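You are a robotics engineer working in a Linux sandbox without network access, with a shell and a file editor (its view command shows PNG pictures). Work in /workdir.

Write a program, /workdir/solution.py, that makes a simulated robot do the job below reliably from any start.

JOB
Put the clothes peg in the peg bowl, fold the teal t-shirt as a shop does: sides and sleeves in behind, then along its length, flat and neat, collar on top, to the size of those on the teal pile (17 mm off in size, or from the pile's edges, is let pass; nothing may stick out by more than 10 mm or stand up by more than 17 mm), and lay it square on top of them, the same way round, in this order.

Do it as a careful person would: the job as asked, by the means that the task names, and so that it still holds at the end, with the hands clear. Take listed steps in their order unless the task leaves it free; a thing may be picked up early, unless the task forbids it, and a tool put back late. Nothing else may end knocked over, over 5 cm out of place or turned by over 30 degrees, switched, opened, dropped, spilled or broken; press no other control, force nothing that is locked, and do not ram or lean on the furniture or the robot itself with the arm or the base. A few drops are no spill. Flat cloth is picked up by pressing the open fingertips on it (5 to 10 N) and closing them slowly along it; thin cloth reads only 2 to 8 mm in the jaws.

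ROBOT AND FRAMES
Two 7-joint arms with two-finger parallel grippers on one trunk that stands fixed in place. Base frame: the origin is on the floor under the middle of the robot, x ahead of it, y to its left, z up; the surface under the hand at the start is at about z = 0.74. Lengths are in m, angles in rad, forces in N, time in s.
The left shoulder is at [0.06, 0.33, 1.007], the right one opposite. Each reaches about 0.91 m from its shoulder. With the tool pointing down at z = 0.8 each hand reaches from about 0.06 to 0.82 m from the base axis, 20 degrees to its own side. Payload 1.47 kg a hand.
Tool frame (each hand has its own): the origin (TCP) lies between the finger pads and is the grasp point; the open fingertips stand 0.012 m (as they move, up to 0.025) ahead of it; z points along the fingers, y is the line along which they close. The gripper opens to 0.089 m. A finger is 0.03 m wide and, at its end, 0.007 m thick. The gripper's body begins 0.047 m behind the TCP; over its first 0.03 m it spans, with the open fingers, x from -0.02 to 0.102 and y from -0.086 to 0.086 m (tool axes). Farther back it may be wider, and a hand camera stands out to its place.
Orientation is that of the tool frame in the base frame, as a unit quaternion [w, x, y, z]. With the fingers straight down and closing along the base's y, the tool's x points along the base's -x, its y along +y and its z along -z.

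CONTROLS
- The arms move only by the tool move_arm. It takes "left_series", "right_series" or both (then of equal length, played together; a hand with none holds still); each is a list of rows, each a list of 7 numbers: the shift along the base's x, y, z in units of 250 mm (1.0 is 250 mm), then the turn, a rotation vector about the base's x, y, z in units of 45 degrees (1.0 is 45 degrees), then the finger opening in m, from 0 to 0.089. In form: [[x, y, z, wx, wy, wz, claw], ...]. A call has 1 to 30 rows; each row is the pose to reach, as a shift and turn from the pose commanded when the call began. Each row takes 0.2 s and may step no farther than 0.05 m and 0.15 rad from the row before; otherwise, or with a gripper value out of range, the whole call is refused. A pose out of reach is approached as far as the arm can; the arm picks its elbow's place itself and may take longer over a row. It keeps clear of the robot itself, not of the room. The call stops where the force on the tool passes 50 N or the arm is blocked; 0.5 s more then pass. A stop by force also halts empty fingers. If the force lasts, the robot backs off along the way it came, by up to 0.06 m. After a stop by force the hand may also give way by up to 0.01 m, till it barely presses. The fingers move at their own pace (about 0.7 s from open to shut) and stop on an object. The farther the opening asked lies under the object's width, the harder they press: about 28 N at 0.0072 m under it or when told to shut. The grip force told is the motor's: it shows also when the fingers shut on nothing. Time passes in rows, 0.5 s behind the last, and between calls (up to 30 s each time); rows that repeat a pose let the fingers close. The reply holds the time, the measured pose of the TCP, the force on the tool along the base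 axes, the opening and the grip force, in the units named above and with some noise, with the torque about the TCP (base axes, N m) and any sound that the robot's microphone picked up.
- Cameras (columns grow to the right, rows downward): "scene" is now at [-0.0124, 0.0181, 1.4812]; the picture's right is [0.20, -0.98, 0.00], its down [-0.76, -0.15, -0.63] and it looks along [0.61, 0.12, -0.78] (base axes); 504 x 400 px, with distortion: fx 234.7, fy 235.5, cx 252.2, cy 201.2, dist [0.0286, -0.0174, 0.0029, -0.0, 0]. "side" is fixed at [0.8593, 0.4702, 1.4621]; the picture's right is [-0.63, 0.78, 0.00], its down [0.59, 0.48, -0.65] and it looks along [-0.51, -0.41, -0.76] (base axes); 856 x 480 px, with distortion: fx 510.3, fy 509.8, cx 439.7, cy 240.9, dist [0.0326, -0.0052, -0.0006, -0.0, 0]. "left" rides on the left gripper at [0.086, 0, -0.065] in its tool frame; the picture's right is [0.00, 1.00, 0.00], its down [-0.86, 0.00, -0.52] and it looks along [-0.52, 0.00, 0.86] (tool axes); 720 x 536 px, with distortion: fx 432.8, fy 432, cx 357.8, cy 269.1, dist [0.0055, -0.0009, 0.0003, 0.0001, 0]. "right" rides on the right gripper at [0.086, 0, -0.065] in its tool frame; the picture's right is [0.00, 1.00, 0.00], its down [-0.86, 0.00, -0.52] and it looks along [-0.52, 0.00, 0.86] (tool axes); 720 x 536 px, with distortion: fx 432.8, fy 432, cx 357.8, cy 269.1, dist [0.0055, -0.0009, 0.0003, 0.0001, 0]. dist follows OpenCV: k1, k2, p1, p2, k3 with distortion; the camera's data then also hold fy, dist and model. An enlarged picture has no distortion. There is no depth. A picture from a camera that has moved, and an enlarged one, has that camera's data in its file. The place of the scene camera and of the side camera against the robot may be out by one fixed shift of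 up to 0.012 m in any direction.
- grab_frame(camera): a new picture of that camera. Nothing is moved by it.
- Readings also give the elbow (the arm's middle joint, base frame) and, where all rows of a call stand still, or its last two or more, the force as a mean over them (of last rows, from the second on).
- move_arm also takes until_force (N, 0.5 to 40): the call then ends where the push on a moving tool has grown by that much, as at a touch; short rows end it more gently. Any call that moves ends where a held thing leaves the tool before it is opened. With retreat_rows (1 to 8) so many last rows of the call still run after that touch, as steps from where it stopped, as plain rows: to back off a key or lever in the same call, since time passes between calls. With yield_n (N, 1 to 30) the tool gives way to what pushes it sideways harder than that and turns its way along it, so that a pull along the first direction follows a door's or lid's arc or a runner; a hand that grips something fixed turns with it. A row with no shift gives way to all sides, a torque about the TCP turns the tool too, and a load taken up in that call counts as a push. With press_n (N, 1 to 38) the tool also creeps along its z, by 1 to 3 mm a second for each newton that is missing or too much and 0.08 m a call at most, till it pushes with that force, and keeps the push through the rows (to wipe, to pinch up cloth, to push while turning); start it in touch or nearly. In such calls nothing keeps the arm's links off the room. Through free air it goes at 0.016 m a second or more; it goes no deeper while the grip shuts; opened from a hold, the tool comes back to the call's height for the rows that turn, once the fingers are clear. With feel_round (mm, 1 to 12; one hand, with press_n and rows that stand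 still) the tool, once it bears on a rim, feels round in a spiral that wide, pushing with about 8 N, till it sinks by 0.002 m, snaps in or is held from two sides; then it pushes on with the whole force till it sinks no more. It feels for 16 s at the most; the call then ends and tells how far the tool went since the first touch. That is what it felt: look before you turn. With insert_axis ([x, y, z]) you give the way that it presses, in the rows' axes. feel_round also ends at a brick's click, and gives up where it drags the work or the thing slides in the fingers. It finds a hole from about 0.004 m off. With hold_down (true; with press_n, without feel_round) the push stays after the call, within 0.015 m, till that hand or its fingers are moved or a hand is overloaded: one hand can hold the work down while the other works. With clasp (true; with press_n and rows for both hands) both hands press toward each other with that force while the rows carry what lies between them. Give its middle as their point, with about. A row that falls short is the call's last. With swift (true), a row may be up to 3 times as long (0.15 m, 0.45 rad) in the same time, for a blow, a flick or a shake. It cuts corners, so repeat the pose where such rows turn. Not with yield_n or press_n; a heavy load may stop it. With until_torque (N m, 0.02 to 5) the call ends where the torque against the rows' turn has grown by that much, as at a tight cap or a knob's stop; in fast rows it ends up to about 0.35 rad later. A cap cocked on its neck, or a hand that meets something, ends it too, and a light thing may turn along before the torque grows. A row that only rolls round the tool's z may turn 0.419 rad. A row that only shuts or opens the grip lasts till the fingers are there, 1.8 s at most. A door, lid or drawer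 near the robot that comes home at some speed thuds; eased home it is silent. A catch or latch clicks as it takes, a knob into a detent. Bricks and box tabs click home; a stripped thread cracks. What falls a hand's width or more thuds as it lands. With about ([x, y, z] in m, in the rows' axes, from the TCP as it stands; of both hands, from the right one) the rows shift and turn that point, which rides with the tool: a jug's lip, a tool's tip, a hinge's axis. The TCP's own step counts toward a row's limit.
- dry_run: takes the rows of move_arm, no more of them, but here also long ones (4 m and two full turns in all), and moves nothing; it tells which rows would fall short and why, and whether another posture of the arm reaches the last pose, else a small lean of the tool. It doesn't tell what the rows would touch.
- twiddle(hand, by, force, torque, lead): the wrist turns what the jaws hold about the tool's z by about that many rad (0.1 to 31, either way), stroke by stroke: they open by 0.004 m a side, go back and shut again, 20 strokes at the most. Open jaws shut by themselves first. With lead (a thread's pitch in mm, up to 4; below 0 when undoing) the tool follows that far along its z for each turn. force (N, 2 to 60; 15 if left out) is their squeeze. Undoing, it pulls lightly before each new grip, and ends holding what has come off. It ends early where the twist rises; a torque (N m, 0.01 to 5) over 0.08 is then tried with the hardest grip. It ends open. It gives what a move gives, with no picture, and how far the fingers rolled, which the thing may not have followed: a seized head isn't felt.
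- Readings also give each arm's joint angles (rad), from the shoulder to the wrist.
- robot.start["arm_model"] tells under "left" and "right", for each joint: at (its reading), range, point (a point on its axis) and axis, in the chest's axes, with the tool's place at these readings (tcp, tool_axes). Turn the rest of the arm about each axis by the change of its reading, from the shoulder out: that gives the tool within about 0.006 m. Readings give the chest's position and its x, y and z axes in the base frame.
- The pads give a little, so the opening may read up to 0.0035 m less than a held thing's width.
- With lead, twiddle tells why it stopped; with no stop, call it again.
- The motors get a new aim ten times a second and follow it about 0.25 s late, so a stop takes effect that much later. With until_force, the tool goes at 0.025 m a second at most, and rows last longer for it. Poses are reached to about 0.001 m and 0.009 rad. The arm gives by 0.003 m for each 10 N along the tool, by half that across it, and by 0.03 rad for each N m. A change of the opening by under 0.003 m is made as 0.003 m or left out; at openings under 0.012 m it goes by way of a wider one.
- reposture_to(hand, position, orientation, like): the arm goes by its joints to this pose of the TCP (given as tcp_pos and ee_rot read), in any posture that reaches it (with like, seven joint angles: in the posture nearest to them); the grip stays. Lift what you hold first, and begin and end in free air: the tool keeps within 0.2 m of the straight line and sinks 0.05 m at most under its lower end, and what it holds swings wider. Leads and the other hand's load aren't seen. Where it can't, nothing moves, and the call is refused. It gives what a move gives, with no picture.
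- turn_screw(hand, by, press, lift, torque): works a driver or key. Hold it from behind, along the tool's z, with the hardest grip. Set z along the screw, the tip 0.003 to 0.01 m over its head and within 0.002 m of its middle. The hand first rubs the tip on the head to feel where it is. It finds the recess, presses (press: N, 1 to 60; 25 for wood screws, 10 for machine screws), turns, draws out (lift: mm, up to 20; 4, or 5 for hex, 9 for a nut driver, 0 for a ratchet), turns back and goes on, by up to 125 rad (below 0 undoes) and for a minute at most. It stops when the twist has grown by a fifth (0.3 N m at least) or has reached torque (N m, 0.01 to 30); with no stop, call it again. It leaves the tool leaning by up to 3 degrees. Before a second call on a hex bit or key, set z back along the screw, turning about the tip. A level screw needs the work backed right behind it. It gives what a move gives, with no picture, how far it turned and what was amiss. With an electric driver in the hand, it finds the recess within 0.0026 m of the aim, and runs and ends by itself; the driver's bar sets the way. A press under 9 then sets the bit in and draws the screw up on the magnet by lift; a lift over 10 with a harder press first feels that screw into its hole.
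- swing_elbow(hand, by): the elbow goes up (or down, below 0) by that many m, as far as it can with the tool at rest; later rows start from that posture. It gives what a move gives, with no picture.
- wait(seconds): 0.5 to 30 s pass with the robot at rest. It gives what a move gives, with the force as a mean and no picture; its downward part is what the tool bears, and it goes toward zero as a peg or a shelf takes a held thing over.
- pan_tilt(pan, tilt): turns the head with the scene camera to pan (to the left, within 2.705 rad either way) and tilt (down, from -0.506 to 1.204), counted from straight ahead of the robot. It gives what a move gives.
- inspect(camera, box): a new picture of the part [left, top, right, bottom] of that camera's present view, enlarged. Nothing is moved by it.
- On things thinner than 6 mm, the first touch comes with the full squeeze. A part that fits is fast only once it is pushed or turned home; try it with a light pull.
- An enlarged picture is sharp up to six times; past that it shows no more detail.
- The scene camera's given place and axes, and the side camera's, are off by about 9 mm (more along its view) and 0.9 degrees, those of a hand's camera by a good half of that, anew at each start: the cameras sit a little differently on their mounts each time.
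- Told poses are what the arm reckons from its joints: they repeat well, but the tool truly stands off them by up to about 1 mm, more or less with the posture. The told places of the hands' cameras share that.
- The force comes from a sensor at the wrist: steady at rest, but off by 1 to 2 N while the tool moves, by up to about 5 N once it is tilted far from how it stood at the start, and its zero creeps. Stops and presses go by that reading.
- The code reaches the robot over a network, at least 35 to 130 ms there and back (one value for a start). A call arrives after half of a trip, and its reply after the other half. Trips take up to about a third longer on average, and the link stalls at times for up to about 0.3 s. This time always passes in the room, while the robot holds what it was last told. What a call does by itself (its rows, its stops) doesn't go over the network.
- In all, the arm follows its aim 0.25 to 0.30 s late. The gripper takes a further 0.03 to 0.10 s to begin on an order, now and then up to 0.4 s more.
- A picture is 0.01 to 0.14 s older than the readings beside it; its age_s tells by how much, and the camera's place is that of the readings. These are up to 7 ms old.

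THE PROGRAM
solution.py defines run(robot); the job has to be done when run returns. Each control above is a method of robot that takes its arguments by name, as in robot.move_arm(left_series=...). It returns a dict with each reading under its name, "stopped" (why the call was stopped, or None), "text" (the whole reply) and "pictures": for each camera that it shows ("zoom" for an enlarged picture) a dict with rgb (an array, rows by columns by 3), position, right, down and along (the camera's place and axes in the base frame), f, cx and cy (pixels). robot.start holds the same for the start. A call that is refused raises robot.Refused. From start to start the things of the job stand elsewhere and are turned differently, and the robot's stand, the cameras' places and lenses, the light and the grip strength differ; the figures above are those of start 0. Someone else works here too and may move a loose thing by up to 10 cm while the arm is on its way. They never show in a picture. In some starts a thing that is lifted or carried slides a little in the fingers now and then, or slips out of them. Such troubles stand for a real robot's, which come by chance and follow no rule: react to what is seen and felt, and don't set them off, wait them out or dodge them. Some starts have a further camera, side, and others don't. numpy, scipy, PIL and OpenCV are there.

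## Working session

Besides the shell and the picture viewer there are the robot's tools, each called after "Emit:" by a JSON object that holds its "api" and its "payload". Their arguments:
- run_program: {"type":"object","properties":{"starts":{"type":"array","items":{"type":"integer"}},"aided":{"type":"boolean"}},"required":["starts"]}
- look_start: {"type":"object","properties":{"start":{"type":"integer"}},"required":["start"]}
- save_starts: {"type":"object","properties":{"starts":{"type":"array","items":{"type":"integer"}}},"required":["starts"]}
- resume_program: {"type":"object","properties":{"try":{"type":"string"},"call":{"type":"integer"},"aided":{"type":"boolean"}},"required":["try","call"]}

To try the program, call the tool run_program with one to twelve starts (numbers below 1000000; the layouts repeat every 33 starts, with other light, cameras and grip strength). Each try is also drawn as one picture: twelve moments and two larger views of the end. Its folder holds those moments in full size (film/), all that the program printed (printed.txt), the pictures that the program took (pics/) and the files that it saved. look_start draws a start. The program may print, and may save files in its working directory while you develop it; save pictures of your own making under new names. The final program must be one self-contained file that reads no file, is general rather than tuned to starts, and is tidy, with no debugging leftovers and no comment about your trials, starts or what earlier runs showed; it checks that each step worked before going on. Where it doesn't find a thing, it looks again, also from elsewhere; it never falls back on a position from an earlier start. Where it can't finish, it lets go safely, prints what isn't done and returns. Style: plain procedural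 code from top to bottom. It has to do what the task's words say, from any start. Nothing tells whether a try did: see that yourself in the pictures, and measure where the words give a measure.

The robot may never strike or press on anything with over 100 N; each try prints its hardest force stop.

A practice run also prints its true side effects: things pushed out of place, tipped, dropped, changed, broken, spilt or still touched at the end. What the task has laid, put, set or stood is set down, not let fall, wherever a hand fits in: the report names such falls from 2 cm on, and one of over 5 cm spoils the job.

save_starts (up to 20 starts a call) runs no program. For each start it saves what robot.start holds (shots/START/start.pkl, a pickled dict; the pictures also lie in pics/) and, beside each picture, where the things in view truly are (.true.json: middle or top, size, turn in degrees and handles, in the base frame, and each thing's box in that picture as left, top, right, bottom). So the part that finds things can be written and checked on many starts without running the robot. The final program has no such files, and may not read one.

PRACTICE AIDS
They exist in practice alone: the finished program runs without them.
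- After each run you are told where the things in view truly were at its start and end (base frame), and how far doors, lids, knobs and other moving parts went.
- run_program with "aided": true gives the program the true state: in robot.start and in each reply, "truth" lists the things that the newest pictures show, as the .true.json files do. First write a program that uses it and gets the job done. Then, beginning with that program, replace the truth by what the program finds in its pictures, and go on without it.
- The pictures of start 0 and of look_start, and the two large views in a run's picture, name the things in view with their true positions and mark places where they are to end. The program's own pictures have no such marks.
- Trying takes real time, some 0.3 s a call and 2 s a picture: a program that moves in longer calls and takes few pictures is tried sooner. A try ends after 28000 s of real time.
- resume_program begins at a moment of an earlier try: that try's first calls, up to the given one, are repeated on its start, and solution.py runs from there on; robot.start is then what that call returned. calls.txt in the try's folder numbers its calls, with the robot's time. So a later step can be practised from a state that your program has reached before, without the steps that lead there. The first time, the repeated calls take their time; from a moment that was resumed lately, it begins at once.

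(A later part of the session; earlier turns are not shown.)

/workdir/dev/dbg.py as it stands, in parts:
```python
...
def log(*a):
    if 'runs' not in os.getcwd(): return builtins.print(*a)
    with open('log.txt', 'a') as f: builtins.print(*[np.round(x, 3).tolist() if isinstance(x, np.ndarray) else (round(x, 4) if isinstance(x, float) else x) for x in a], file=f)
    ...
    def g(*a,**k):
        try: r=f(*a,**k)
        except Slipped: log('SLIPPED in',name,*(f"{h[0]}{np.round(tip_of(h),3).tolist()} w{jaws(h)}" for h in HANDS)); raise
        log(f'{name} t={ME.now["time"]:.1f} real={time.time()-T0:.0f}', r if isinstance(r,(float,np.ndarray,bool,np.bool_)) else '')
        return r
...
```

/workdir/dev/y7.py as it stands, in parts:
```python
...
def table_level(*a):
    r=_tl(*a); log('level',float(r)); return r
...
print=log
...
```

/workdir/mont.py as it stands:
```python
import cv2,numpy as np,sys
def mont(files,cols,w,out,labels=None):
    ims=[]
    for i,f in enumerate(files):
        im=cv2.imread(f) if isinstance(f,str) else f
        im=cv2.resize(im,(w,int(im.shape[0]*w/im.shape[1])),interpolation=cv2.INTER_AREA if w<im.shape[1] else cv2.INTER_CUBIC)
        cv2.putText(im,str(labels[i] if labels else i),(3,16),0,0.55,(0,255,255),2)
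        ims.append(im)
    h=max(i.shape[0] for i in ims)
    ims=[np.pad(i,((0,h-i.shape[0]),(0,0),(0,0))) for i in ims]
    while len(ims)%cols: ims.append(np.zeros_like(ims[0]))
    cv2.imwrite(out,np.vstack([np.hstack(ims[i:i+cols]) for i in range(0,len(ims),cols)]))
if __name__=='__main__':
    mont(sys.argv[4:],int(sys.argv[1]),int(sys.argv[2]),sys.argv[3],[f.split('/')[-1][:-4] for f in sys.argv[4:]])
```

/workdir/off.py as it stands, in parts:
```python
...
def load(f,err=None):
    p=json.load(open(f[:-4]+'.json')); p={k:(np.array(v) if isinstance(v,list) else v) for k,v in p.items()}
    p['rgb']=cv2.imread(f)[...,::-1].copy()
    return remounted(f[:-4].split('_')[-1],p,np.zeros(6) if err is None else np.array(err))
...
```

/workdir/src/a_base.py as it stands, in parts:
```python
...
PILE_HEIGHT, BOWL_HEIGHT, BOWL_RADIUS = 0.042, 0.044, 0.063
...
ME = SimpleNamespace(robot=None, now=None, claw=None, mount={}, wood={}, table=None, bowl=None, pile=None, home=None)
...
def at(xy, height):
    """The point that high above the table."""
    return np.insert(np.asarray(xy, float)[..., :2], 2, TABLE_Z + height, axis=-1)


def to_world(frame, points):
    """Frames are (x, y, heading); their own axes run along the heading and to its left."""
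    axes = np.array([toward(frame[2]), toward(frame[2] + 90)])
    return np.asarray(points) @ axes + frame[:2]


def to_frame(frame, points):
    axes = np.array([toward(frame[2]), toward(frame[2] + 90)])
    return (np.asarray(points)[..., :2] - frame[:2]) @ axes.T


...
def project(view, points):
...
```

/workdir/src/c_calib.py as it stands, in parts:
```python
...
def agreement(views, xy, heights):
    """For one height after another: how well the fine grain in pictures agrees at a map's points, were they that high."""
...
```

```bash
cd /workdir; cat off.py; cat > t28.py <<'EOF'
from off import *
import time
# cache cost volumes for several grain bands
D1=pickle.load(open('tops.pkl','rb')); D2=pickle.load(open('tops2.pkl','rb'))
def views(d):
    if 'views' in d: return d['views']
    return [load(f,d['mount'][f[:-4].split('_')[-1]]) for f in d['files']]
print(len(D1),len(D2)); 
for d in D2: 
    vs=views(d); g=[np.log(v.rgb.astype(np.float32).mean(2)+8) for v in vs]
    c=project(vs[0],at(to_world(d['pile'].frame,[0.03,0.05]),0.07)).astype(int); p=g[0][c[1]-20:c[1]+20,c[0]-20:c[0]+20]
    bands=[np.std(cv2.GaussianBlur(p,(0,0),a)-cv2.GaussianBlur(p,(0,0),b)) for a,b in((0.01,0.9),(0.9,2),(2,5))]
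    print(d['name'],round(d['top']),round(float(np.exp(p.mean())-8)),np.round(np.array(bands)*1000,1))
EOF
python3 t28.py
```

```text
"""offline helpers: from off import *"""
import glob,json,sys,pickle,os
for _f in sorted(glob.glob('/workdir/src/*.py')): exec(compile(open(_f).read(),_f,'exec'))
from mont import mont
def load(f,err=None):
    p=json.load(open(f[:-4]+'.json')); p={k:(np.array(v) if isinstance(v,list) else v) for k,v in p.items()}
    p['rgb']=cv2.imread(f)[...,::-1].copy()
    return remounted(f[:-4].split('_')[-1],p,np.zeros(6) if err is None else np.array(err))
def rect(view,c,r,px=500,h=0.0,gain=1.3,grid=0.05):
    res=2*r/px; s=-np.arange(-r,r,res)[:px]
    X,Y=np.meshgrid(c[0]+s,c[1]+s,indexing='ij')
    uv=project(view,np.stack([X,Y,np.full_like(X,0.74+h)],-1)).astype(np.float32)
    im=cv2.remap(view.rgb[...,::-1].copy(),uv,None,cv2.INTER_CUBIC); im=(255*(im/255.)**(1/gain)).astype(np.uint8)
    f=lambda p:(int(round((c[1]+r-p[1])/res)),int(round((c[0]+r-p[0])/res)))
    if grid:
        for x in np.arange(np.ceil((c[0]-r)/grid)*grid,c[0]+r,grid):
            cv2.putText(im,f'{x:.2f}',(0,f((x,0))[1]+4),0,0.35,(0,0,160),1)
            for y in np.arange(np.ceil((c[1]-r)/grid)*grid,c[1]+r,grid): cv2.circle(im,f((x,y)),1,(0,0,255),-1)
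        for y in np.arange(np.ceil((c[1]-r)/grid)*grid,c[1]+r,grid): cv2.putText(im,f'{y:.2f}'.replace('0.','.'),(f((0,y))[0]-10,px-4),0,0.35,(0,0,160),1)
    return im,f
def poly(im,f,pts,col=(0,255,255),closed_=True): cv2.polylines(im,[np.array([f(p) for p in pts],np.int32)],closed_,col,1,cv2.LINE_AA)
def dbox(im,f,b,col=(0,255,255)): poly(im,f,to_world(b.frame,np.array([[1,1],[1,-1],[-1,-1],[-1,1]])*b.size/2),col)
def true_of(s):
    th={}
    for f in glob.glob(f'/workdir/shots/{s%33}/pics/*.true.json')+glob.glob(f'/workdir/shots/{s%33+33}/pics/*.true.json'):
        for t in json.load(open(f))['things']: th[t['name']+(' low' if t['name'].startswith('folded') and t['centre'][2]<0.76 else '')]=t
    return th
def note(*a): print(*a)
22 35
170_0 44 68 [ 8.9 10.3 12.5]
170_1 34 72 [ 9.  10.5 12.1]
170_2 34 67 [ 8.9 10.4 12.9]
171_0 38 80 [12.7 11.5 12.1]
171_1 37 81 [12.9 13.  16.3]
171_2 34 84 [12.3 12.2 14.6]
172_0 44 83 [14.8 12.1 12.3]
172_1 34 81 [15.  12.6 12.7]
172_2 34 85 [14.3 12.2 13.1]
176_0 40 69 [ 9.5 10.2 20.1]
176_1 34 83 [ 8.5  9.6 12.5]
176_2 33 78 [ 8.8  9.5 13.4]
179_0 39 62 [14.7 17.5 24.9]
179_1 36 71 [14.5 17.4 25.8]
179_2 33 75 [13.9 17.2 25.1]
181_0 41 74 [12.   9.6 12.3]
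181_1 41 74 [12.2 10.3 12. ]
181_2 41 83 [10.8 10.  11.7]
184_0 39 54 [12.6 10.3 11.7]
184_1 38 61 [11.2 10.  12.4]
184_2 32 51 [12.9 11.6 13.7]
186_0 39 83 [18.7 13.4 13. ]
186_1 31 78 [20.3 13.5 11.9]
186_2 31 79 [19.8 14.2 13.8]
189_0 38 76 [ 9.7 10.9 13.3]
189_1 40 75 [ 9.5 11.4 15.2]
189_2 40 73 [10.  11.7 14.4]
189_8 33 75 [ 9.7 11.1 14. ]
189_12 43 74 [10.2 11.7 12.6]
191_0 41 87 [10.2 10.7 13. ]
191_1 37 88 [10.3 10.7 12.7]
191_2 39 90 [10.2 10.7 13. ]
197_0 36 58 [15.4 13.  15.4]
197_1 35 57 [15.7 13.1 14.3]
197_2 36 61 [14.9 12.2 14. ]
```

```bash
cd /workdir; cat > t29.py <<'EOF'
from off import *
D2=pickle.load(open('tops2.pkl','rb'))
def views(d): return [load(f,d['mount'][f[:-4].split('_')[-1]]) for f in d['files']]
for name in ('189_8','189_0','191_1','181_1','170_1','176_1'):
    d=[x for x in D2 if x['name']==name][0]; vs=views(d); ME.pile=d['pile']; ME.wood=d['wood']
    local=np.moveaxis(np.mgrid[0.0:0.08:0.001,-0.07:0.07:0.001],0,-1); hs=np.arange(0,0.065,0.002); lv=table_level(vs,ME.pile.frame[:2])
    print(name,vs[0].camera,'level',round(lv,3),'mount',np.round(d['mount'][vs[0].camera]*1000,1),[np.round(np.append(to_frame(ME.pile.frame,v.place),v.place[2]-.74),2).tolist() for v in vs])
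    for i in range(4):
        for j in range(i):
            m=np.array([x.mean() for x in agreement([vs[i],vs[j]],to_world(ME.pile.frame,local),PILE_HEIGHT+lv+hs)])
            print('  ',i,j,'best',round(hs[m.argmax()]*1000),round(m.max(),2),end=';')
    print()
EOF
python3 t29.py
```

```text
189_8 right level -0.003 mount [  1.    5.2  -3.9  -1.   -8.7 -19.3] [[-0.0, 0.07, 0.38], [-0.01, -0.07, 0.38], [-0.09, -0.0, 0.38], [0.08, -0.0, 0.38]]
   1 0 best 16 0.05;   2 0 best 20 0.36;   2 1 best 18 0.16;   3 0 best 12 0.13;   3 1 best 22 0.08;   3 2 best 6 0.13;
189_0 right level -0.004 mount [  1.    5.2  -3.9  -1.   -8.7 -19.3] [[-0.0, 0.07, 0.38], [-0.01, -0.07, 0.38], [-0.09, -0.0, 0.38], [0.08, -0.0, 0.38]]
   1 0 best 10 0.05;   2 0 best 30 0.23;   2 1 best 24 0.02;   3 0 best 64 0.06;   3 1 best 28 0.11;   3 2 best 0 0.1;
191_1 right level 0.0 mount [ 1.3 -5.  11.4  0.1  4.8  3.1] [[0.0, 0.07, 0.37], [0.0, -0.07, 0.37], [-0.08, 0.0, 0.37], [0.09, 0.0, 0.37]]
   1 0 best 20 0.47;   2 0 best 20 0.57;   2 1 best 18 0.54;   3 0 best 20 0.6;   3 1 best 20 0.59;   3 2 best 18 0.4;
181_1 right level -0.002 mount [ 2.1  0.2 -7.7  0.3  1.  -1.2] [[0.0, 0.07, 0.39], [-0.0, -0.08, 0.39], [-0.09, -0.0, 0.39], [0.04, -0.01, 0.38]]
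   1 0 best 32 0.45;   2 0 best 36 0.53;   2 1 best 32 0.35;   3 0 best 32 0.63;   3 1 best 26 0.68;   3 2 best 34 0.55;
170_1 right level -0.001 mount [ 2.8 -4.7 -2.4  5.5  3.7 -2.1] [[0.01, 0.07, 0.38], [0.01, -0.07, 0.38], [-0.08, 0.0, 0.38], [0.1, -0.0, 0.38]]
   1 0 best 22 0.51;   2 0 best 26 0.67;   2 1 best 24 0.61;   3 0 best 24 0.65;   3 1 best 24 0.68;   3 2 best 22 0.41;
176_1 right level -0.002 mount [-3.  -1.1 -3.   1.3 -7.2 -3.2] [[-0.0, 0.07, 0.38], [-0.0, -0.07, 0.38], [-0.09, 0.0, 0.38], [0.09, 0.0, 0.38]]
   1 0 best 28 0.74;   2 0 best 28 0.81;   2 1 best 26 0.83;   3 0 best 26 0.83;   3 1 best 26 0.86;   3 2 best 28 0.64;
```

```bash
cd /workdir; cat src/e_peg.py
```

```text
# ---------------------------------------------------------------- survey

def head_views():
    """Turn the head to one view of the table after another."""
    pan, tilt = ME.robot.start["head pan, tilt"]
    for turn, nod in ((0, 0), (-0.35, 0), (0.35, 0), (0, 0.2)):
        command("pan_tilt", pan=float(pan + turn), tilt=float(min(tilt + nod, 1.2)))
        yield


def head_survey():
    """The table and roughly where the things on it are, as the head camera shows them."""
    for _ in head_views():
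        view = picture("scene")
        low, high = (plan_view(view, (0.7, 0.2), 1.2, 0.004, height) for height in (0.0, 0.04))
        table = find_table(low)
        bowl, patch = (None, None) if table is None else (find_bowl(high, table), find_print(high, table))
        if bowl is not None and patch is not None:
            return table, bowl, patch.mean(0)
    raise Unfinished("the table with the bowl and the pile was not found")


def calibrate(hand, spot):
    """Work out how the hand's camera sits from pictures of one spot, and return these corrected."""
    spot = spot + (SHOULDER[hand][:2] - spot) * max(0, 1 - 0.58 / distance(hand, spot))
    frame, views = np.array([*spot, bearing(hand, spot)]), []
    stands = (((0, 0.07), -65, 0.40), ((-0.13, 0), 0, 0.52), ((0, -0.07), 65, 0.40), ((0.04, 0), 0, 0.32),
              ((-0.05, 0.1), -30, 0.45), ((-0.05, -0.1), 30, 0.45))
    for offset, yaw, height in stands:
        views.append(look(hand, to_world(frame, offset), frame[2] + yaw, height))
        error = mount_error(views) if len(views) >= 4 else None
        if error is not None:
            error[2] += table_level([remounted(hand, view.told, error) for view in views], spot)
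            ME.mount[hand] = error
            break
    return [remounted(hand, view.told, ME.mount.get(hand, np.zeros(6))) for view in views]


def true_front(table, views):
    """The table, moved so that its front edge lies where the hand cameras show it."""
    points = []
    for view in views:
        chart = plan_view(view, view.place[:2], 0.5, 0.003)
        wood = opened(chart.wood, 4)
        edge = wood & grown(opened(chart.seen & ~chart.wood & (chart.green < 0.3), 6), 2)
        local = to_frame(table.frame, chart.xy[edge])
        points.append(local[np.abs(local[:, 0] + table.size[0] / 2) < 0.05])
    along, across = np.vstack(points).T
    if len(along) < 100:
        return table
    offset, slope = least_squares(lambda line: np.append(line[0] + line[1] * across - along, 0.1 * line[1]),
                                  [np.median(along), 0], loss="cauchy", f_scale=0.003).x
    front = np.array([*to_world(table.frame, [offset, 0]), table.frame[2] - np.degrees(slope)])
    return box([*to_world(front, [table.size[0] / 2, 0]), front[2]], table.size)


def nearer_hand(*points):
    return min(HANDS, key=lambda hand: max(max(distance(hand, p), 1.0 - distance(hand, p) * 1.2) for p in points))


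def square_up(outline, heading):
    """The box round an oblong outline, turned to lie along its two long sides."""
    area = smallest_box(outline, heading)
    local = to_frame(area.frame, outline)
    sides = [local[(np.abs(local[:, 0]) < 0.33 * area.size[0]) & (side * local[:, 1] > 0)] for side in (1, -1)]
    frame = area.frame + [0, 0, np.degrees(np.mean([np.polyfit(*side.T, 1)[0] for side in sides]))]
    local = to_frame(frame, outline)
    return box([*to_world(frame, (local.max(0) + local.min(0)) / 2), frame[2]], np.ptp(local, axis=0))


def measure_pile(near):
    """The top shirt of the pile as a box, headed from its print toward its collar."""
    for attempt in range(5):
        hand = nearer_hand(near)
        clear_way(hand)
        view = look(hand, near, None, 0.40 + 0.02 * attempt)
        chart = plan_view(view, near, 0.35, 0.001, PILE_HEIGHT - 0.008)
        patch = find_print(chart, box([*near, 0], [0.5, 0.5]))
        if patch is None:
            near = head_survey()[2]
            continue
        spot = patch.mean(0)
        axis = np.linalg.eigh(np.cov(patch.T))[1][:, 1]
        guess = max((box([*(spot + 0.072 * way), heading_of(way)], [0.22, 0.18]) for way in (axis, -axis)),
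                    key=lambda area: chart.teal[outside(area, chart.xy) < 0].mean())
        cloth = opened(closed(chart.teal | chart.white, 2) & (outside(guess, chart.xy) < 0.016), 7)
        pile = square_up(border(chart, blobs(cloth, chart.cell, 0)[0]), guess.frame[2])
        if length(pile.frame[:2] - near) < 0.035 and chart.seen[outside(pile, chart.xy) < 0.004].all():
            return pile
        near = pile.frame[:2]
    raise Unfinished("the pile could not be measured")


def survey():
    for hand in HANDS:
        park(hand)
    table, ME.bowl, patch = head_survey()
    views = calibrate("right", (patch + ME.bowl) / 2)
    park("right")
    views += calibrate("left", patch + [0, 0.12])
    park("left")
    ME.table = true_front(table, views)
    ME.pile = measure_pile(patch + 0.07 * toward(table.frame[2]))


# ---------------------------------------------------------------- the peg

def clear_way(hand):
    """Park the other hand unless it stands parked."""
    if length(tip_of(other(hand))[:2] - parking(other(hand))) > 0.03:
        park(other(hand))


def spot_bowl(hand):
    """Look at the bowl from above, note its place, and tell whether the peg lies in it."""
    for _ in range(3):
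        view = look(hand, ME.bowl - 0.03 * toward(bearing(hand, ME.bowl)), None, 0.38)
        middle = find_bowl(plan_view(view, ME.bowl, 0.25, 0.0015, BOWL_HEIGHT), ME.table)
        if middle is not None:
            ME.bowl = middle
            chart = plan_view(view, middle, 0.06, 0.001, 0.012)
            inside = length(chart.xy - middle) < 0.044
            wooden = inside & (chart.blue < np.percentile(chart.blue[inside], 70) - 0.3)
            return bool(blobs(closed(wooden, 3), chart.cell, 0.0003))
        park(hand)
        ME.bowl = head_survey()[1]
    raise Unfinished("the bowl was not found")


def spot_peg(misses):
    """Where the peg lies: from the head camera, or from the hands' cameras once that has misled or shows none."""
    for hand in HANDS:
        clear_way(hand)
    peg = None
    if len(misses) % 2 == 0:
        peg = find_peg(plan_view(picture("scene"), ME.table.frame[:2], 0.85, 0.003, 0.006), ME.table, ME.bowl, misses)
    for hand, spot in (("right", (0.42, -0.05)), ("left", (0.42, 0.3)), ("right", (0.5, -0.45)), ("left", (0.5, 0.65))):
        if peg is None:
            clear_way(hand)
            peg = find_peg(plan_view(look(hand, np.array(spot)), spot, 0.45, 0.002, 0.006), ME.table, ME.bowl, misses)
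    return peg


def pick_peg(hand, peg, misses):
    """Take the peg across its middle, looking at it once more from close above."""
    for _ in range(4):
        spot = peg.frame[:2]
        turn = leaned(hand, at(spot, 0.003), down(easy_yaw(hand, spot, peg.frame[2])))
        travel(hand, at(spot, 0.13), turn)
        peg = find_peg(plan_view(picture(hand), spot, 0.16, 0.001, 0.008), ME.table, ME.bowl)
        if peg is None:
            misses.append(spot)
            return False
        if length(peg.frame[:2] - spot) < 0.03:
            break
    spot = peg.frame[:2]
    turn = leaned(hand, at(spot, 0.003), down(easy_yaw(hand, spot, peg.frame[2])))
    move({hand: [pose(at(spot, 0.08), turn, 0.036), pose(at(spot, 0.03))]})
    move({hand: [pose(at(spot, 0.0035))]}, step=0.015, until_force=6)
    if tip_of(hand)[2] < TABLE_Z + 0.008:
        move({hand: [pose(claw=0.0)]})
    move({hand: [pose(at(spot, 0.085))]})
    return ME.claw[hand] == 0 and 0.008 < jaws(hand) < 0.024


def set_in_bowl(hand):
    """Carry the held peg over the bowl, lower it till it touches and let go."""
    for _ in range(3):
        spot = ME.bowl
        turn = leaned(hand, at(spot, 0.005), down(bearing(hand, spot)))
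        move({hand: [pose(at(spot, 0.085), turn)]})
        middle = find_bowl(plan_view(picture(hand), spot, 0.2, 0.0015, BOWL_HEIGHT), ME.table)
        ME.bowl = middle if middle is not None else head_survey()[1]
        if length(ME.bowl - spot) < 0.02:
            break
    if jaws(hand) > 0.008:
        move({hand: [pose(at(ME.bowl, 0.085)), pose(at(ME.bowl, 0.055))]})
        move({hand: [pose(at(ME.bowl, 0.003))]}, step=0.02, until_force=3)
        move({hand: [pose(claw=0.028)]})
        move({hand: [pose(at(ME.bowl, 0.13))]})


def stow_peg():
    misses = []
    for _ in range(8):
        peg = spot_peg(misses)
        misses = [] if peg is None else misses
        hand = nearer_hand(ME.bowl, ME.bowl if peg is None else peg.frame[:2])
        clear_way(hand)
        if spot_bowl(hand):
            return
        if peg is not None and pick_peg(hand, peg, misses):
            set_in_bowl(hand)
            if spot_bowl(hand):
                return
        if ME.claw[hand] < OPEN:
            move({hand: [pose(claw=OPEN)]})
        park(hand)
    raise Unfinished("the peg is not in the bowl")
```

```bash
cd /workdir; cat src/d_cloth.py
```

```text
# ---------------------------------------------------------------- seeing the shirt

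def behind_pile(view, chart):
    """The cells of a map that the pile covers in this picture."""
    drop = view.place[2] - TABLE_Z
    return np.any([outside(ME.pile, chart.xy + (view.place[:2] - chart.xy) * height / drop) < 0.014
                   for height in (0, PILE_HEIGHT)], axis=0)


def shirt_in(chart, near):
    """The patch of teal cloth, with its print, that lies nearest to a spot."""
    cloth = ndimage.binary_fill_holes(closed(chart.teal | (opened(chart.white, 3) & grown(chart.teal, 4)), 1))
    cloth |= chart.white & ndimage.binary_fill_holes(closed(chart.teal, 0.03 / chart.cell))
    parts = blobs(opened(cloth, 0.003 / chart.cell), chart.cell, 0.004)
    return min(parts, key=lambda blob: np.percentile(length(chart.xy[blob] - near), 10)) if parts else None


def rough_shirt():
    """The shirt's middle as the head camera shows it, or None."""
    for hand in HANDS:
        clear_way(hand)
    for _ in head_views():
        view = picture("scene")
        chart = plan_view(view, ME.table.frame[:2], 0.85, 0.004, 0.015)
        chart.teal &= (outside(ME.table, chart.xy) < 0.01) & (outside(ME.pile, chart.xy) > 0.035)
        parts = blobs(opened(chart.teal, 2), chart.cell, 0.006)
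        if parts:
            return chart.xy[parts[0]].mean(0)
    return None


def see_shirt(hand, near, yaw=None, height=0.5, thickness=0.004, whole=True):
    """A map of the shirt from as many pictures as it takes to show all of it, or None."""
    chart, spot = None, near
    for _ in range(4):
        view = look(hand, spot, yaw, height)
        new = plan_view(view, near, 0.6, 0.0015, thickness)
        new.teal &= ~behind_pile(view, new)
        new.white &= outside(ME.table, new.xy) < -0.012
        if chart is not None:
            for name in ("teal", "white", "bright", "seen"):
                setattr(new, name, np.where(chart.seen, getattr(chart, name), getattr(new, name)))
        chart = new
        chart.cloth = shirt_in(chart, near)
        if chart.cloth is None:
            return None
        cut = blobs(grown(chart.cloth, 4) & ~chart.seen, chart.cell, 0)
        if not cut or not whole:
            break
        spot = chart.xy[cut[0]].mean(0)
    chart.outline = border(chart, chart.cloth)
    chart.points = chart.xy[chart.cloth]
    return chart


def extreme(outline, heading, near=None, within=0.06):
    """The outline's point that lies farthest along a heading, of all or of those round a spot."""
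    if near is not None:
        gaps = length(outline - near)
        outline = outline[gaps < max(within, gaps.min() + 0.02)]
    depth = outline @ toward(heading)
    return outline[(depth > depth.max() - 0.002) & (length(outline - outline[depth.argmax()]) < 0.02)].mean(0)


def inward_at(shirt, tip, radius=0.04):
    return heading_of(shirt.points[length(shirt.points - tip) < radius].mean(0) - tip)


def inside_shape(half, points, margin=0.0):
    """How deep points lie inside a symmetric shape given by its left half, less a margin."""
    corners = np.array(half + [(along, -across) for along, across in half[::-1]], np.float32) * 1000
    flat = np.reshape(points, (-1, 2)) * 1000
    depth = [cv2.pointPolygonTest(corners, (float(u), float(v)), True) for u, v in flat]
    return np.reshape(depth, np.shape(points)[:-1]) / 1000 - margin


def find_hem(shirt, expected):
    """A free hem, as a square end of the right width: a frame from its middle into the shirt, or None."""
    best, hem = 0.022, None
    for heading in expected + np.arange(-20, 21, 10):
        corners = [extreme(shirt.outline, heading + 135 * side) for side in (1, -1)]
        width = length(corners[0] - corners[1])
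        frame = np.array([*np.mean(corners, 0), wrap(heading_of(corners[0] - corners[1]) - 90)])
        local = to_frame(frame, shirt.outline)
        along, across = local[local[:, 0] < 0.13].T
        misfit = np.minimum(np.abs(along), np.abs(np.abs(across) - width / 2)).mean() + 0.12 * abs(width - HEM_WIDTH)
        if misfit < best and abs(wrap(frame[2] - expected)) < 30:
            best, hem = misfit, frame
    note("hem", hem, best)
    return hem


def slanted_hem(shirt, heading):
    """The hem as a straight edge of the right length between two corners, lying aslant to a heading, or None."""
    corners = cv2.approxPolyDP(np.float32(shirt.outline * 1000), 13, True)[:, 0] / 1000
    corners = corners[::1 if cv2.contourArea(np.float32(corners), True) > 0 else -1]
    edges = np.roll(corners, -1, 0) - corners
    headings = np.array([heading_of(edge) for edge in edges])
    bends = wrap(headings - np.roll(headings, 1))
    misfits = np.abs(length(edges) - HEM_WIDTH + 0.005) + (np.minimum(bends, np.roll(bends, -1)) < 40)
    misfits += np.abs(wrap(headings + 90 - heading)) < 60
    best = misfits.argmin()
    return np.array([*(corners[best] + edges[best] / 2), wrap(headings[best] + 90)]) if misfits[best] < 0.035 else None


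def unevenness(shirt, frame):
    """The area by which the cloth differs from a flat shirt in that frame; hem and sleeves may be turned in a little."""
    local, cloth = to_frame(frame, shirt.xy[::4, ::4]), shirt.cloth[::4, ::4]
    near = length(local - [0.22, 0]) < 0.42
    missing = (inside_shape(BODY_SHAPE, local[near], 0.012) > 0) & ~cloth[near] & (local[near, 0] > 0.045)
    extra = (inside_shape(SHIRT_SHAPE, local[near], -0.02) < 0) & cloth[near]
    return (missing.sum() + extra.sum()) * (4 * shirt.cell) ** 2


def wrinkles(shirt, frame):
    """How strongly the shading varies over the lower half of a spread shirt."""
    ripple = cv2.GaussianBlur(shirt.bright, (0, 0), 1.3) - cv2.GaussianBlur(shirt.bright, (0, 0), 6)
    core = ~grown(~shirt.cloth, 9) & (to_frame(frame, shirt.xy)[..., 0] < 0.25)
    return np.sqrt(np.mean(ripple[core] ** 2))


def true_axis(shirt, hem):
    """The frame of a flat shirt, set by the middle of its collar and by the middle between its sides."""
    local = to_frame(hem, shirt.outline)
    low = [0.1, np.mean([edge_at(local, 1, along) - edge_at(local, -1, along) for along in (0.06, 0.1, 0.14)]) / 2]
    across = np.arange(-0.16, 0.16, 0.002)
    top = np.array([edge_at(local[:, ::-1], 1, spot, 0.002) for spot in across])
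    crown, fits = across[top > top.max() - 0.02][[0, -1]].mean(), []
    for middle, scale in product(crown + np.arange(-0.025, 0.025, 0.001), (0.8, 0.9, 1)):
        near = np.abs(across - middle) < 0.085
        rest = top[near] - np.interp(np.abs(across[near] - middle) / scale, *NECK_SHAPE)
        line = np.polyfit(across[near] - middle, rest, 1)
        misfit = np.abs(rest - np.polyval(line, across[near] - middle)).mean()
        fits.append((misfit + 0.01 * abs(middle - crown), line[1], middle))
    misfit, *neck = min(fits)
    heading = hem[2] + heading_of(np.subtract(neck, low))
    note("neck", np.array(neck), misfit, heading - hem[2])
    return np.array([*(to_world(hem, neck) - SHIRT_SHAPE[-1][0] * toward(heading)), heading])


def edge_at(local, side, along, within=0.015):
    """How far an outline, given in a frame, stands out to one side at that place along the frame."""
    across = side * local[np.abs(local[:, 0] - along) < within, 1]
    return across.max() if len(across) else 0.0


# ---------------------------------------------------------------- choosing places

def clearance(points):
    """How far points on the table are from the pile, the bowl and the table's edge; an overlap counts threefold."""
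    gap = leeway(points)
    return np.minimum(np.minimum(gap, 3 * gap), -outside(ME.table, points))


def best_place(footprint, reaches, headings, near=None):
    """The cost and the frame in which a footprint lies clearest and the hands get to their points with least strain.

    The footprint has rows (along, across, margin), reaches have (hand, along, across, easy distance).
    If it is to be slid there from a frame near by, the way has to be clear too.
    """
    spots = np.mgrid[0.1:0.95:0.01, -0.7:1.0:0.01].reshape(2, -1).T
    best, footprint = (np.inf, near), np.array(footprint)
    for heading in headings:
        turned = np.array([0, 0, heading])
        spans = np.array([distance(hand, spots + to_world(turned, point)) for hand, *point, _ in reaches])
        nearest = np.array([np.minimum(*(distance(hand, spots + to_world(turned, point)) for hand in HANDS))
                            for _, *point, _ in reaches])
        strain = np.maximum(spans - np.array([reach[3] for reach in reaches])[:, None], 0.28 - nearest)
        tried, strain = spots[strain.max(0) < 0.25], strain[:, strain.max(0) < 0.25]
        if not len(tried):
            continue
        points = tried[:, None] + to_world(turned, footprint[:, :2])
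        cost = np.exp(strain / 0.03).sum(0) + np.exp((footprint[:, 2] - clearance(points)).max(1) / 0.008)
        if near is not None:
            cost += 2 * length(tried - near[:2]) + 0.003 * abs(wrap(heading - near[2]))
            for part in (0.25, 0.5, 0.75):
                on_way = points + part * (near[:2] - tried[:, None])
                cost += np.exp((footprint[:, 2] - 0.03 - leeway(on_way)).max(1) / 0.006)
        if cost.min() < best[0]:
            best = cost.min(), np.array([*tried[cost.argmin()], heading])
    return best


def oblong(back, front, half, margin):
    return [(along, across, margin) for along in np.linspace(back, front, 8) for across in np.linspace(-half, half, 6)]


# ---------------------------------------------------------------- handling cloth

class Slipped(Exception):
    """The cloth is not in a hand that should hold it."""


def holds(hand):
    return ME.claw[hand] == 0 and 0.0012 < jaws(hand) < 0.02


def need_hold(*hands):
    if not all(holds(hand) for hand in hands):
        raise Slipped


def with_room(spot, inward, most, room):
    """A spot, moved inward as far as that helps a finger there to keep clear of pile, bowl and the table's edge."""
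    steps = np.arange(0, most + 0.001, 0.003)
    spots = spot + steps[:, None] * toward(inward)
    lack = np.maximum(room - leeway(spots), 0.012 + outside(ME.table, spots)).clip(min=0)
    return spots[(lack + 0.2 * steps).argmin()]


def pinch_stance(hand, spot, inward, width):
    """The closing direction nearest to the one wished, and the tool's turn, with which the hand gets at a spot.

    Both fingertips have to stand on the table, so the tool may lean only across that direction.
    """
    veer, flip, lean = np.mgrid[-90:91:10, -90:91:180, -45:61:3].reshape(3, -1)
    closing = inward + veer
    turns = down(closing + flip, lean)
    sides = [spot + toward(closing) * along + toward(closing + 90) * across
             for along in (0.04, 0.02 - width - 0.025) for across in (-0.016, 0.016)]
    cramp = np.maximum(0.008 - leeway(np.array(sides)), 0).max(0)
    backward = np.maximum(np.abs(wrap(closing + flip - bearing(hand, spot))) - 100, 0)
    cost = 3500 * (faults(hand, at(spot, 0.003), turns) + 2 * cramp) + np.abs(veer) + 0.6 * np.abs(lean) + 0.1 * backward
    return closing[cost.argmin()], turns[int(cost.argmin())]


def pinch(hand, edge, inward, bite=0.02, width=0.04, press=5, height=0.0, turn=None):
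    """Set one fingertip on the cloth, that far in from its edge, and shut the other against it.

    Leaning fingertips touch with their heels, so they are set that much farther on.
    """
    spot, closing = edge + 0.008 * toward(inward), inward
    if turn is None:
        spot = with_room(spot, inward, 0.03, 0.024)
        closing, turn = pinch_stance(hand, spot, inward, width)
        slant = turn.apply(UP)[:2]
        spot = spot + 0.009 * slant / max(length(slant), 0.25)
    tip = at(spot, height + 0.009) + level(closing) * (bite - 0.008 - width / 2)
    turn = leaned(hand, tip, turn)
    travel(hand, tip + 0.11 * UP, turn)
    if not move({hand: [pose(tip + 0.05 * UP, turn, width), pose(tip + 0.008 * UP)]}):
        return False
    if press > 3:
        move({hand: [pose(at(tip, -0.008))]}, step=0.01, until_force=3.5)
        tip = tip_of(hand)
    shutting = [pose(tip + level(closing) * (width - max(gap, 0.004)) / 2, claw=gap) for gap in np.linspace(width, 0, 5)[1:]]
    move({hand: [pose(tip)] * 3 + shutting}, press_n=press)
    return holds(hand)


def pinch_firmly(hand, edge, inward, bite=0.018, least=0.0019, **grip):
    """Pinch, and pinch again farther in till enough cloth is in the jaws."""
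    for deeper in (0, 0.005, 0.012, 0.022):
        if pinch(hand, edge + deeper / 2 * toward(inward), inward, bite + deeper / 2, **grip) and jaws(hand) > least:
            return
        let_go({hand: inward + 180})
    raise Slipped


def yaw_of(hand):
    """The heading of the hand's camera side, were its fingers swung straight down."""
    axis = turn_of(hand).apply(UP)
    return heading_of((swing(heading_of(axis), -lean_of(turn_of(hand), heading_of(axis))) * turn_of(hand)).apply([1, 0, 0]))


def reaching(hand, xy, height, turn=None, claw=None):
    """A way point with the tool turned as given, or in line with the arm, and leaned as reach asks."""
    tip = at(xy, height)
    turn = leaned(hand, tip, down(bearing(hand, tip)) if turn is None else turn)
    short = max(wrist_span(hand, tip, turn) - WRIST_FAR - 0.012, 0)
    return pose(tip - short * level(bearing(hand, tip)), turn, claw)


def pair_ways(frame, span, path, turns=None):
    """Way points for both hands side by side, from rows of (along, height, tilt of the tips ahead)."""
    ways = {}
    for hand in HANDS:
        spots = [to_world(frame, [along, SIDE[hand] * span / 2]) for along, _, _ in path]
        turn = turns[hand] if turns else down(bearing(hand, spots[-1]))
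        ways[hand] = [reaching(hand, spot, height, swing(frame[2], tilt) * turn)
                      for spot, (_, height, tilt) in zip(spots, path)]
    return ways


def carry_pair(frame, span, path, turns, step=0.03):
    """Carry the cloth in both hands along a path, or straight to its end if the arms stop on the way."""
    if not move(pair_ways(frame, span, path, turns), step):
        need_hold(*HANDS)
        move(pair_ways(frame, span, path[-1:], turns), step)
    need_hold(*HANDS)


def let_go(headings, claw=0.03):
    """Open on the spot and draw the fingers off the cloth, each hand toward its heading."""
    ways = {}
    for hand, heading in headings.items():
        tip, turn, away = tip_of(hand), turn_of(hand), level(heading)
        clear = tip + 0.015 * away - 0.04 * turn.apply(UP)
        ways[hand] = [pose(point, leaned(hand, point, turn), claw) for point in
                      (tip + 0.005 * (away + UP), tip + 0.009 * (away + UP), clear, clear + 0.07 * UP)]
    move(ways, step=0.025)
```

```bash
cd /workdir; cat src/f_unfold.py src/g_fold.py
```

```text
# ---------------------------------------------------------------- spreading the shirt

def find_shirt():
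    """Look for the shirt, on the table and else on the pile, and map it from above."""
    for _ in range(3):
        middle = rough_shirt()
        if middle is None:
            take_off_pile()
            continue
        shirt = see_shirt("left" if distance("left", middle) < 0.8 else nearer_hand(middle), middle)
        if shirt is not None:
            return shirt
    raise Unfinished("the shirt was not found")


def shows_print(shirt, hem):
    chest = outside(box([*to_world(hem, [0.22, 0]), hem[2]], [0.2, 0.2]), shirt.xy) < 0
    return opened(shirt.white & chest & ~grown(~shirt.cloth, 6), 2).sum() * shirt.cell ** 2 > 0.001


def take_tips(tips, inwards, **grip):
    """Pinch a tip of the shirt with each hand; gives their yaws, counted from the way in which the pair faces."""
    order = sorted(HANDS, key=lambda hand: -tips[hand][0])
    clear_way(order[0])
    for hand in order:
        pinch_firmly(hand, tips[hand], inwards[hand], **grip)
    return {hand: yaw_of(hand) - heading_of(tips["left"] - tips["right"]) + 90 for hand in HANDS}


def pull_taut(frame, spans, turns, hang):
    """Draw the hands apart till the cloth between them pulls; gives the span at which it just does."""
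    pulls = []
    for span in spans:
        move(pair_ways(frame, span, hang, turns))
        pulls.append((force_on("right") - force_on("left"))[:2] @ toward(frame[2] + 90))
        if pulls[-1] > np.median(pulls[:-1] or pulls) + 1.3:
            return span - 0.005
    return spans[-1]


def lay_down(place, spans, depth, yaws):
    """Hang the shirt from both hands, lay it toward the robot and let go, the hands either side of a place."""
    hang, turns = [(0.6 * depth, depth + 0.05, 20)], {hand: down(place[2] + yaws[hand]) for hand in HANDS}
    move({hand: [reaching(hand, tip_of(hand), 0.2, turn_of(hand))] for hand in HANDS})
    carry_pair(place, spans[0], [(0.5 * depth, 0.8 * depth, 10)] + hang, turns, 0.042)
    span = pull_taut(place, spans, turns, hang)
    move(pair_ways(place, span, [(depth - 0.01, depth + 0.03, 30)], turns), step=0.03)
    command("wait", seconds=0.6)
    path = [(depth - 0.025, depth - 0.01, 30), (0.8 * depth, 0.82 * depth, 30),
            (0.49 * depth, 0.47 * depth, 30), (0.10, 0.08, 35), (0.04, 0.025, 35), (0, 0.008, 35)]
    carry_pair(place, span, path, turns, 0.035)
    let_go({hand: place[2] + 140 * SIDE[hand] for hand in HANDS})


def lay_place(footprint, half, depth, pinches, headings):
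    """At what cost and where to lay the shirt down, given the places at which the hands are to pinch it next."""
    reaches = [(hand, along, SIDE[hand] * half, easy) for hand in HANDS for along, easy in ((0, 0.68), (depth, 0.83))]
    return best_place(footprint, reaches + [(*point, 0.68 + 0.05 * (depth > 0.4)) for point in pinches], headings)


def flat_place(step=4):
    sleeves = [(along, side * across, 0) for side in (1, -1) for along, across in ((0.33, 0.235), (0.24, 0.2), (0.39, 0.2))]
    pinches = [(hand, 0.33, 0.1 * SIDE[hand]) for hand in HANDS]
    return lay_place(oblong(-0.01, 0.44, 0.16, 0.018) + sleeves, 0.145, 0.45, pinches, np.arange(-36, 37, step))


def ends_place(step=10):
    cloth = oblong(0.03, 0.31, 0.165, 0.025) + oblong(0.27, 0.31, 0.165, 0.06) + oblong(0.045, 0.12, 0.25, 0.04)
    return lay_place(cloth, 0.22, 0.32, [(hand, 0.3, 0.15 * SIDE[hand]) for hand in HANDS], np.arange(-50, 51, step))


def trail(hand, side):
    """Lift the cloth that a hand holds and trail it along the table toward one side; gives that lane."""
    ahead = HANDS[side < 0]
    reaches = [(other(ahead), 0, 0, 0.6), (hand, 0, 0, 0.72), (hand, 0.48, 0, 0.7), (ahead, 0.48, 0, 0.6)]
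    _, lane = best_place(oblong(-0.02, 0.4, 0.09, 0.03) + oblong(0.4, 0.5, 0.03, 0.05), reaches, side * np.arange(45, 136, 15))
    tip = tip_of(hand)
    middle = (tip[:2] + to_world(lane, [0.1, 0])) / 2
    move({hand: [reaching(hand, spot, max(height, tip[2] - TABLE_Z), down(yaw_of(hand))) for spot, height in
                 ((tip, 0.1), (middle, 0.35), (middle, 0.55), (to_world(lane, [-0.03, 0]), 0.56))]})
    need_hold(hand)
    move({hand: [reaching(hand, to_world(lane, [along, 0]), height)
                 for along, height in ((-0.01, 0.5), (0.1, 0.39), (0.3, 0.18), (0.43, 0.05), (0.48, 0.012))]}, step=0.035)
    let_go({hand: lane[2]})
    return lane


def string_out(shirt, heading):
    """Take the shirt by the tip that lies toward a heading, and trail it to the right."""
    tip = extreme(shirt.outline[leeway(shirt.outline) > min(0.02, np.median(leeway(shirt.outline)))], heading)
    hand = "left" if distance("left", tip) < 0.84 else nearer_hand(tip)
    clear_way(hand)
    pinch_firmly(hand, tip, inward_at(shirt, tip), 0.022, height=0.012)
    return trail(hand, -1)


def lay_by_ends(shirt, tips):
    """Lay the shirt down by two far ends; where these are its sleeves, its hem comes to lie free at the far side."""
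    yaws = take_tips(tips, {hand: inward_at(shirt, tips[hand], 0.035) for hand in HANDS}, height=0.01)
    place = ends_place()[1]
    lay_down(place, np.arange(0.36, 0.53, 0.015), 0.32, yaws)
    return place


def lay_by_hem(hem, corners, place):
    slants = {hand: wrap(heading_of(corners[other(hand)] - corners[hand]) - hem[2]) / 2 for hand in HANDS}
    yaws = take_tips(corners, {hand: hem[2] + slants[hand] for hand in HANDS}, bite=0.016)
    lay_down(place, np.arange(0.255, 0.315, 0.01), 0.45, yaws)


def uncrossed(first, second):
    """Two tips shared out to the hands, or None where the arms would not reach them side by side."""
    tips = dict(zip(HANDS, sorted((first, second), key=lambda tip: -tip[1])))
    skew = heading_of(tips["left"] - tips["right"]) - 90
    handy = min(abs(skew), abs(skew - heading_of(first + second) / 2)) < 68
    return tips if handy and all(distance(hand, tips[hand]) < 0.87 for hand in HANDS) else None


def hem_corners(shirt, hem):
    return uncrossed(*(extreme(shirt.outline, hem[2] + 135 * side, to_world(hem, [0, side * HEM_WIDTH / 2])) for side in (1, -1)))


def farthest_tips(shirt, laid):
    """Of a shirt that was laid by its ends: the tip that hung lowest, and the end that is farther from it."""
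    deep = extreme(shirt.outline, laid[2])
    return deep, max((extreme(shirt.outline, laid[2] + 110 * side) for side in (1, -1)), key=lambda end: length(end - deep))


def spread_shirt():
    """Work on the shirt till it lies flat on its face, hem toward the robot; gives its map and frame.

    The heap is strung out, laid by its two ends till the hem lies free, and then laid by the hem.
    """
    step, laid, repeats, heaps = None, None, 0, 0
    while ME.now["time"] < GIVE_UP_AT:
        shirt, last, tips = find_shirt(), step, None
        if last != "hem":
            if room_cost() > 5:
                shift_pile(room_cost, shirt.outline)
            place = flat_place()[1]
        hem = find_hem(shirt, place[2]) if last == "hem" else None
        spread = hem is not None
        if spread:
            frame, face_up = true_axis(shirt, hem), shows_print(shirt, hem)
            uneven = unevenness(shirt, frame)
            note("spread", last, repeats, face_up, np.array([uneven * 10, wrinkles(shirt, frame)]))
            if not face_up and uneven < 0.0012 and wrinkles(shirt, frame) < 0.026 + 0.01 * repeats:
                return shirt, frame
            if not face_up and uneven < 0.008:
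                tips = hem_corners(shirt, hem)
        elif last == "string":
            step, tips = "ends", uncrossed(extreme(shirt.outline, laid[2]), extreme(shirt.outline, laid[2] + 180))
        elif last == "ends":
            hem = find_hem(shirt, laid[2] + 180)
            hem = slanted_hem(shirt, laid[2]) if hem is None else hem
            step, tips = ("ends", uncrossed(*farthest_tips(shirt, laid))) if hem is None else ("hem", hem_corners(shirt, hem))
        note("spread", last, repeats, False, None) if not spread else None
        repeats = repeats + 1 if step == last else 1
        try:
            if tips is None or repeats > 3:
                heaps = 0 if spread else heaps + 1
                heading = hem[2] + (75 if face_up else -75) if spread else -40 + 137 * max(heaps - 2, 0)
                step, laid = "string", string_out(shirt, heading)
            elif step == "ends":
                laid = lay_by_ends(shirt, tips)
            else:
                lay_by_hem(hem, tips, place)
        except Slipped:
            laid = set_down()
            step = None if laid is None else "string"
    raise Unfinished("the shirt could not be spread flat")


def set_down():
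    """After a slip, trail what a hand still holds toward its own side; gives that lane, if any."""
    keeper = next((hand for hand in HANDS if holds(hand)), None)
    for hand in HANDS:
        if hand != keeper:
            let_go({hand: 90 * SIDE[hand]}, 0.05)
            park(hand)
    try:
        return None if keeper is None else trail(keeper, SIDE[keeper])
    except Slipped:
        return set_down()


# ---------------------------------------------------------------- folding

def fold_over(frame, side, edge, goal):
    """Pinch an edge of the cloth, carry it over in an arc and set it down at a goal; both are given in the frame."""
    edge, goal = to_world(frame, [edge, goal])
    way = frame[2] - 90 * side
    spot = with_room(edge, way, 0.06, 0.018)
    hand = nearer_hand(spot, goal)
    clear_way(hand)
    pinch_firmly(hand, spot, way, 0.02, 0.0014)
    start, turn = tip_of(hand)[:2], down(yaw_of(hand))
    goal = goal - toward(way) * np.clip((start - edge) @ toward(way) - 0.017, -0.01, 0.06)
    arc = [reaching(hand, start + (goal - start) * (part + (1 - np.cos(np.pi * part)) / 2) / 2,
                    0.45 * length(goal - start) * np.sin(np.pi * part) + 0.022 * part, swing(way, -35 * part) * turn)
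           for part in np.arange(1, 7) / 6]
    move({hand: arc}, step=0.03)
    let_go({hand: way}, 0.026)


def see_in_frame(frame):
    """The shirt's outline in a frame of its own, from the hand that gets over it best."""
    middle = to_world(frame, [0.22, 0])
    hand = nearer_hand(middle)
    clear_way(hand)
    shirt = see_shirt(hand, middle, None, 0.5, 0.008)
    if shirt is None:
        raise Slipped
    return to_frame(frame, shirt.outline)


def fold_side(frame, flat, side, widen):
    """Fold one side in by the corner of its hem, and then by its sleeve; gives the outline that is left."""
    hem = flat[side * flat[:, 1] > 0.11, 0].min()
    corner = np.array([hem + 0.014, side * edge_at(flat, side, hem + 0.03)])
    fold_over(frame, side, corner, [hem + 0.006, side * (2 * (HEM_HALF_WIDTH + widen[0]) + 0.022) - corner[1]])
    spread = np.clip((edge_at(flat, side, 0.31, 0.03) - 0.2) / 0.03, 0, 1)
    tip = extreme(flat[(flat[:, 0] > 0.28) & (flat[:, 0] < 0.33 - 0.015 * spread)], 90 * side)
    outline, neck = see_in_frame(frame), [0.43, 0.05 * side]
    sleeve = outline[(outline[:, 0] > 0.15) & (side * outline[:, 1] > 0.08)]
    moved = sleeve[np.argmin(np.abs(length(sleeve - neck) - length(tip - neck)) + 0.15 * length(sleeve - tip))]
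    slack = 0.013 + 0.014 * spread
    fold_over(frame, side, moved, [tip[0] + 0.008 * spread, side * (2 * (HALF_WIDTH + widen[1]) + slack) - tip[1]])
    outline = see_in_frame(frame)
    note("side", side, tip, widen, np.array([edge_at(outline, side, along) for along in (0.04, 0.1, 0.17, 0.24, 0.31, 0.38)]))
    return outline


def measure(expected, thickness=0.012):
    """The folded shirt on the table as a box, headed away from the letters that show at a packet's fold."""
    hand = nearer_hand(expected.frame[:2])
    clear_way(hand)
    shirt = see_shirt(hand, expected.frame[:2], None, 0.28 + expected.size[0] / 2, thickness)
    if shirt is None:
        raise Slipped
    letters = shirt.xy[shirt.white & ~grown(~shirt.cloth, 5)]
    packed = expected.size[0] < 0.3 and len(letters) * shirt.cell ** 2 > 0.0004
    found = square_up(shirt.outline, heading_of(shirt.points.mean(0) - letters.mean(0)) if packed else expected.frame[2])
    found.frame[2] = expected.frame[2] + wrap(found.frame[2] - expected.frame[2])
    found.fill = len(shirt.points) * shirt.cell ** 2 / found.size.prod()
    found.outline = shirt.outline
    note("box", found.frame, found.size, found.fill)
    return found


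def slide(folded, goal, base=0.0):
    """Rest the open fingers on the middle of the folded shirt, and shift and turn it to a frame on what it lies on."""
    start = folded.frame
    hand = nearer_hand(start[:2], goal[:2])
    clear_way(hand)
    angle = 1.06 * (goal[2] - start[2])
    yaw = (easy_yaw(hand, goal, goal[2] + 90) if folded.size[0] > 0.3 else bearing(hand, goal)) - angle / 2
    turn = leaned(hand, at(max(start, goal, key=lambda frame: distance(hand, frame)), base + 0.02), down(yaw))
    travel(hand, at(start, base + 0.13), turn)
    move({hand: [pose(at(start, base + 0.05), turn, 0.085)]})
    move({hand: [pose(at(start, base - 0.01))]}, step=0.01, until_force=2.5)
    tip = at(goal, tip_of(hand)[2] - TABLE_Z)
    move({hand: [pose(tip)] + [pose(tip, leaned(hand, tip, down(yaw + angle * part))) for part in (0.5, 1)]}, step=0.012)
    lift_off(hand)


def lift_off(hand):
    """Raise a hand that has pressed on something; the arm may stop once as the load goes."""
    goal = reaching(hand, tip_of(hand), tip_of(hand)[2] - TABLE_Z + 0.09, turn_of(hand))
    if not move({hand: [goal]}):
        move({hand: [goal]})


def bring_to(folded, goal, slides):
    """Slide the folded shirt to a frame on the table; gives its box there."""
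    for _ in range(slides):
        if length(goal[:2] - folded.frame[:2]) < 0.025 and abs(goal[2] - folded.frame[2]) < 12:
            break
        slide(folded, goal)
        folded = measure(box(goal, folded.size), 0.012 if folded.size[0] > 0.3 else 0.018)
    return folded


def side_by_side(heading, across=None):
    """Turns for two hands that work close together: jaws closing along a heading, wrists leaning apart.

    Their cameras face outward, but for a hand that reaches far across and so has to lean low.
    """
    return {hand: down(heading - 90 * SIDE[hand], 28) if hand == across else down(heading + 90 * SIDE[hand], -15)
            for hand in HANDS}


def pinch_both(folded, end, span, turns, **grip):
    """Pinch the folded shirt with both hands, either side of a frame that stands at one of its ends."""
    clear_way("right")
    local, outward = to_frame(end, folded.outline), np.sign(-to_frame(end, folded.frame)[0])
    for hand in HANDS[::-1]:
        across = SIDE[hand] * span / 2
        along = outward * (edge_at(local[:, ::-1] + [0, 0.1 * outward], outward, across, 0.005) - 0.1)
        pinch_firmly(hand, to_world(end, [along, across]), folded.frame[2], press=7, turn=turns[hand], **grip)


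def fold_length(strip):
    """Carry the hem over to the collar with both hands; gives the packet's box, headed toward the collar."""
    half, span = strip.size[0] / 2, 0.084
    reaches = [(hand, along, SIDE[hand] * 0.05, easy) for hand in HANDS for along, easy in ((-half, 0.8), (half - 0.02, 0.89))]
    strip = bring_to(strip, best_place(oblong(-half, half, 0.09, 0.02), reaches, [strip.frame[2]], strip.frame)[1], 1)
    local, half = to_frame(strip.frame, strip.outline), strip.size[0] / 2
    middles = [(edge_at(local, 1, along, 0.02) - edge_at(local, -1, along, 0.02)) / 2 for along in (0.05 - half, half - 0.07)]
    start, finish = to_world(strip.frame, [[-half, middles[0]], [half, middles[1]]])
    hem = np.array([*start, heading_of(finish - start)])
    end = 2 * (strip.size[0] - TOP_LENGTH) - 0.03
    excess = {hand: max(distance(hand, to_world(hem, [[0, 0.05 * SIDE[hand]], [end, 0.05 * SIDE[hand]]])) - [0.72, 0.76])
              for hand in HANDS}
    turns = side_by_side(hem[2], max(HANDS, key=excess.get) if max(excess.values()) > 0 else None)
    pinch_both(strip, hem, span, turns, bite=0.028, least=0.0022, width=0.05, height=0.012)
    arc = [(0.02 + (end - 0.02) * (part + (1 - np.cos(np.pi * part)) / 2) / 2,
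            0.275 * end * np.sin(np.pi * part) + 0.035 * part, -20 * part) for part in np.arange(1, 9) / 8]
    carry_pair(hem, span, arc, turns)
    let_go({hand: hem[2] for hand in HANDS}, 0.035)
    return measure(box([*to_world(hem, [0.75 * strip.size[0], 0]), hem[2]], [0.22, 0.18]), 0.018)


def fold_sides(shirt, frame):
    """Fold the side with the less spread sleeve in first; the other side makes up for what its width is off."""
    flat = to_frame(frame, shirt.outline)
    first = min((1, -1), key=lambda side: edge_at(flat, side, 0.31, 0.03))
    outline = fold_side(frame, flat, first, np.zeros(2))
    lacks = [HEM_HALF_WIDTH - edge_at(outline, first, 0.06), HALF_WIDTH - edge_at(outline, first, 0.33, 0.04)]
    fold_side(frame, outline, -first, np.clip(lacks, -0.012, 0.012))
    return measure(box([*to_world(frame, [0.22, 0]), frame[2]], [0.44, 0.18]))


def turn_round(packet):
    """Slide the packet to where both hands reach it, and turn it till its collar points at the robot."""
    ring = [(*(radius * toward(heading)), 0.005) for heading in range(0, 360, 20) for radius in (0.05, 0.15)]
    reaches = [(hand, 0.1, SIDE[hand] * 0.06, 0.64) for hand in HANDS]
    _, place = best_place(ring, reaches, np.arange(-30, 31, 10), packet.frame)
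    return bring_to(packet, place + [0, 0, 180 if packet.frame[2] > place[2] else -180], 4)
```

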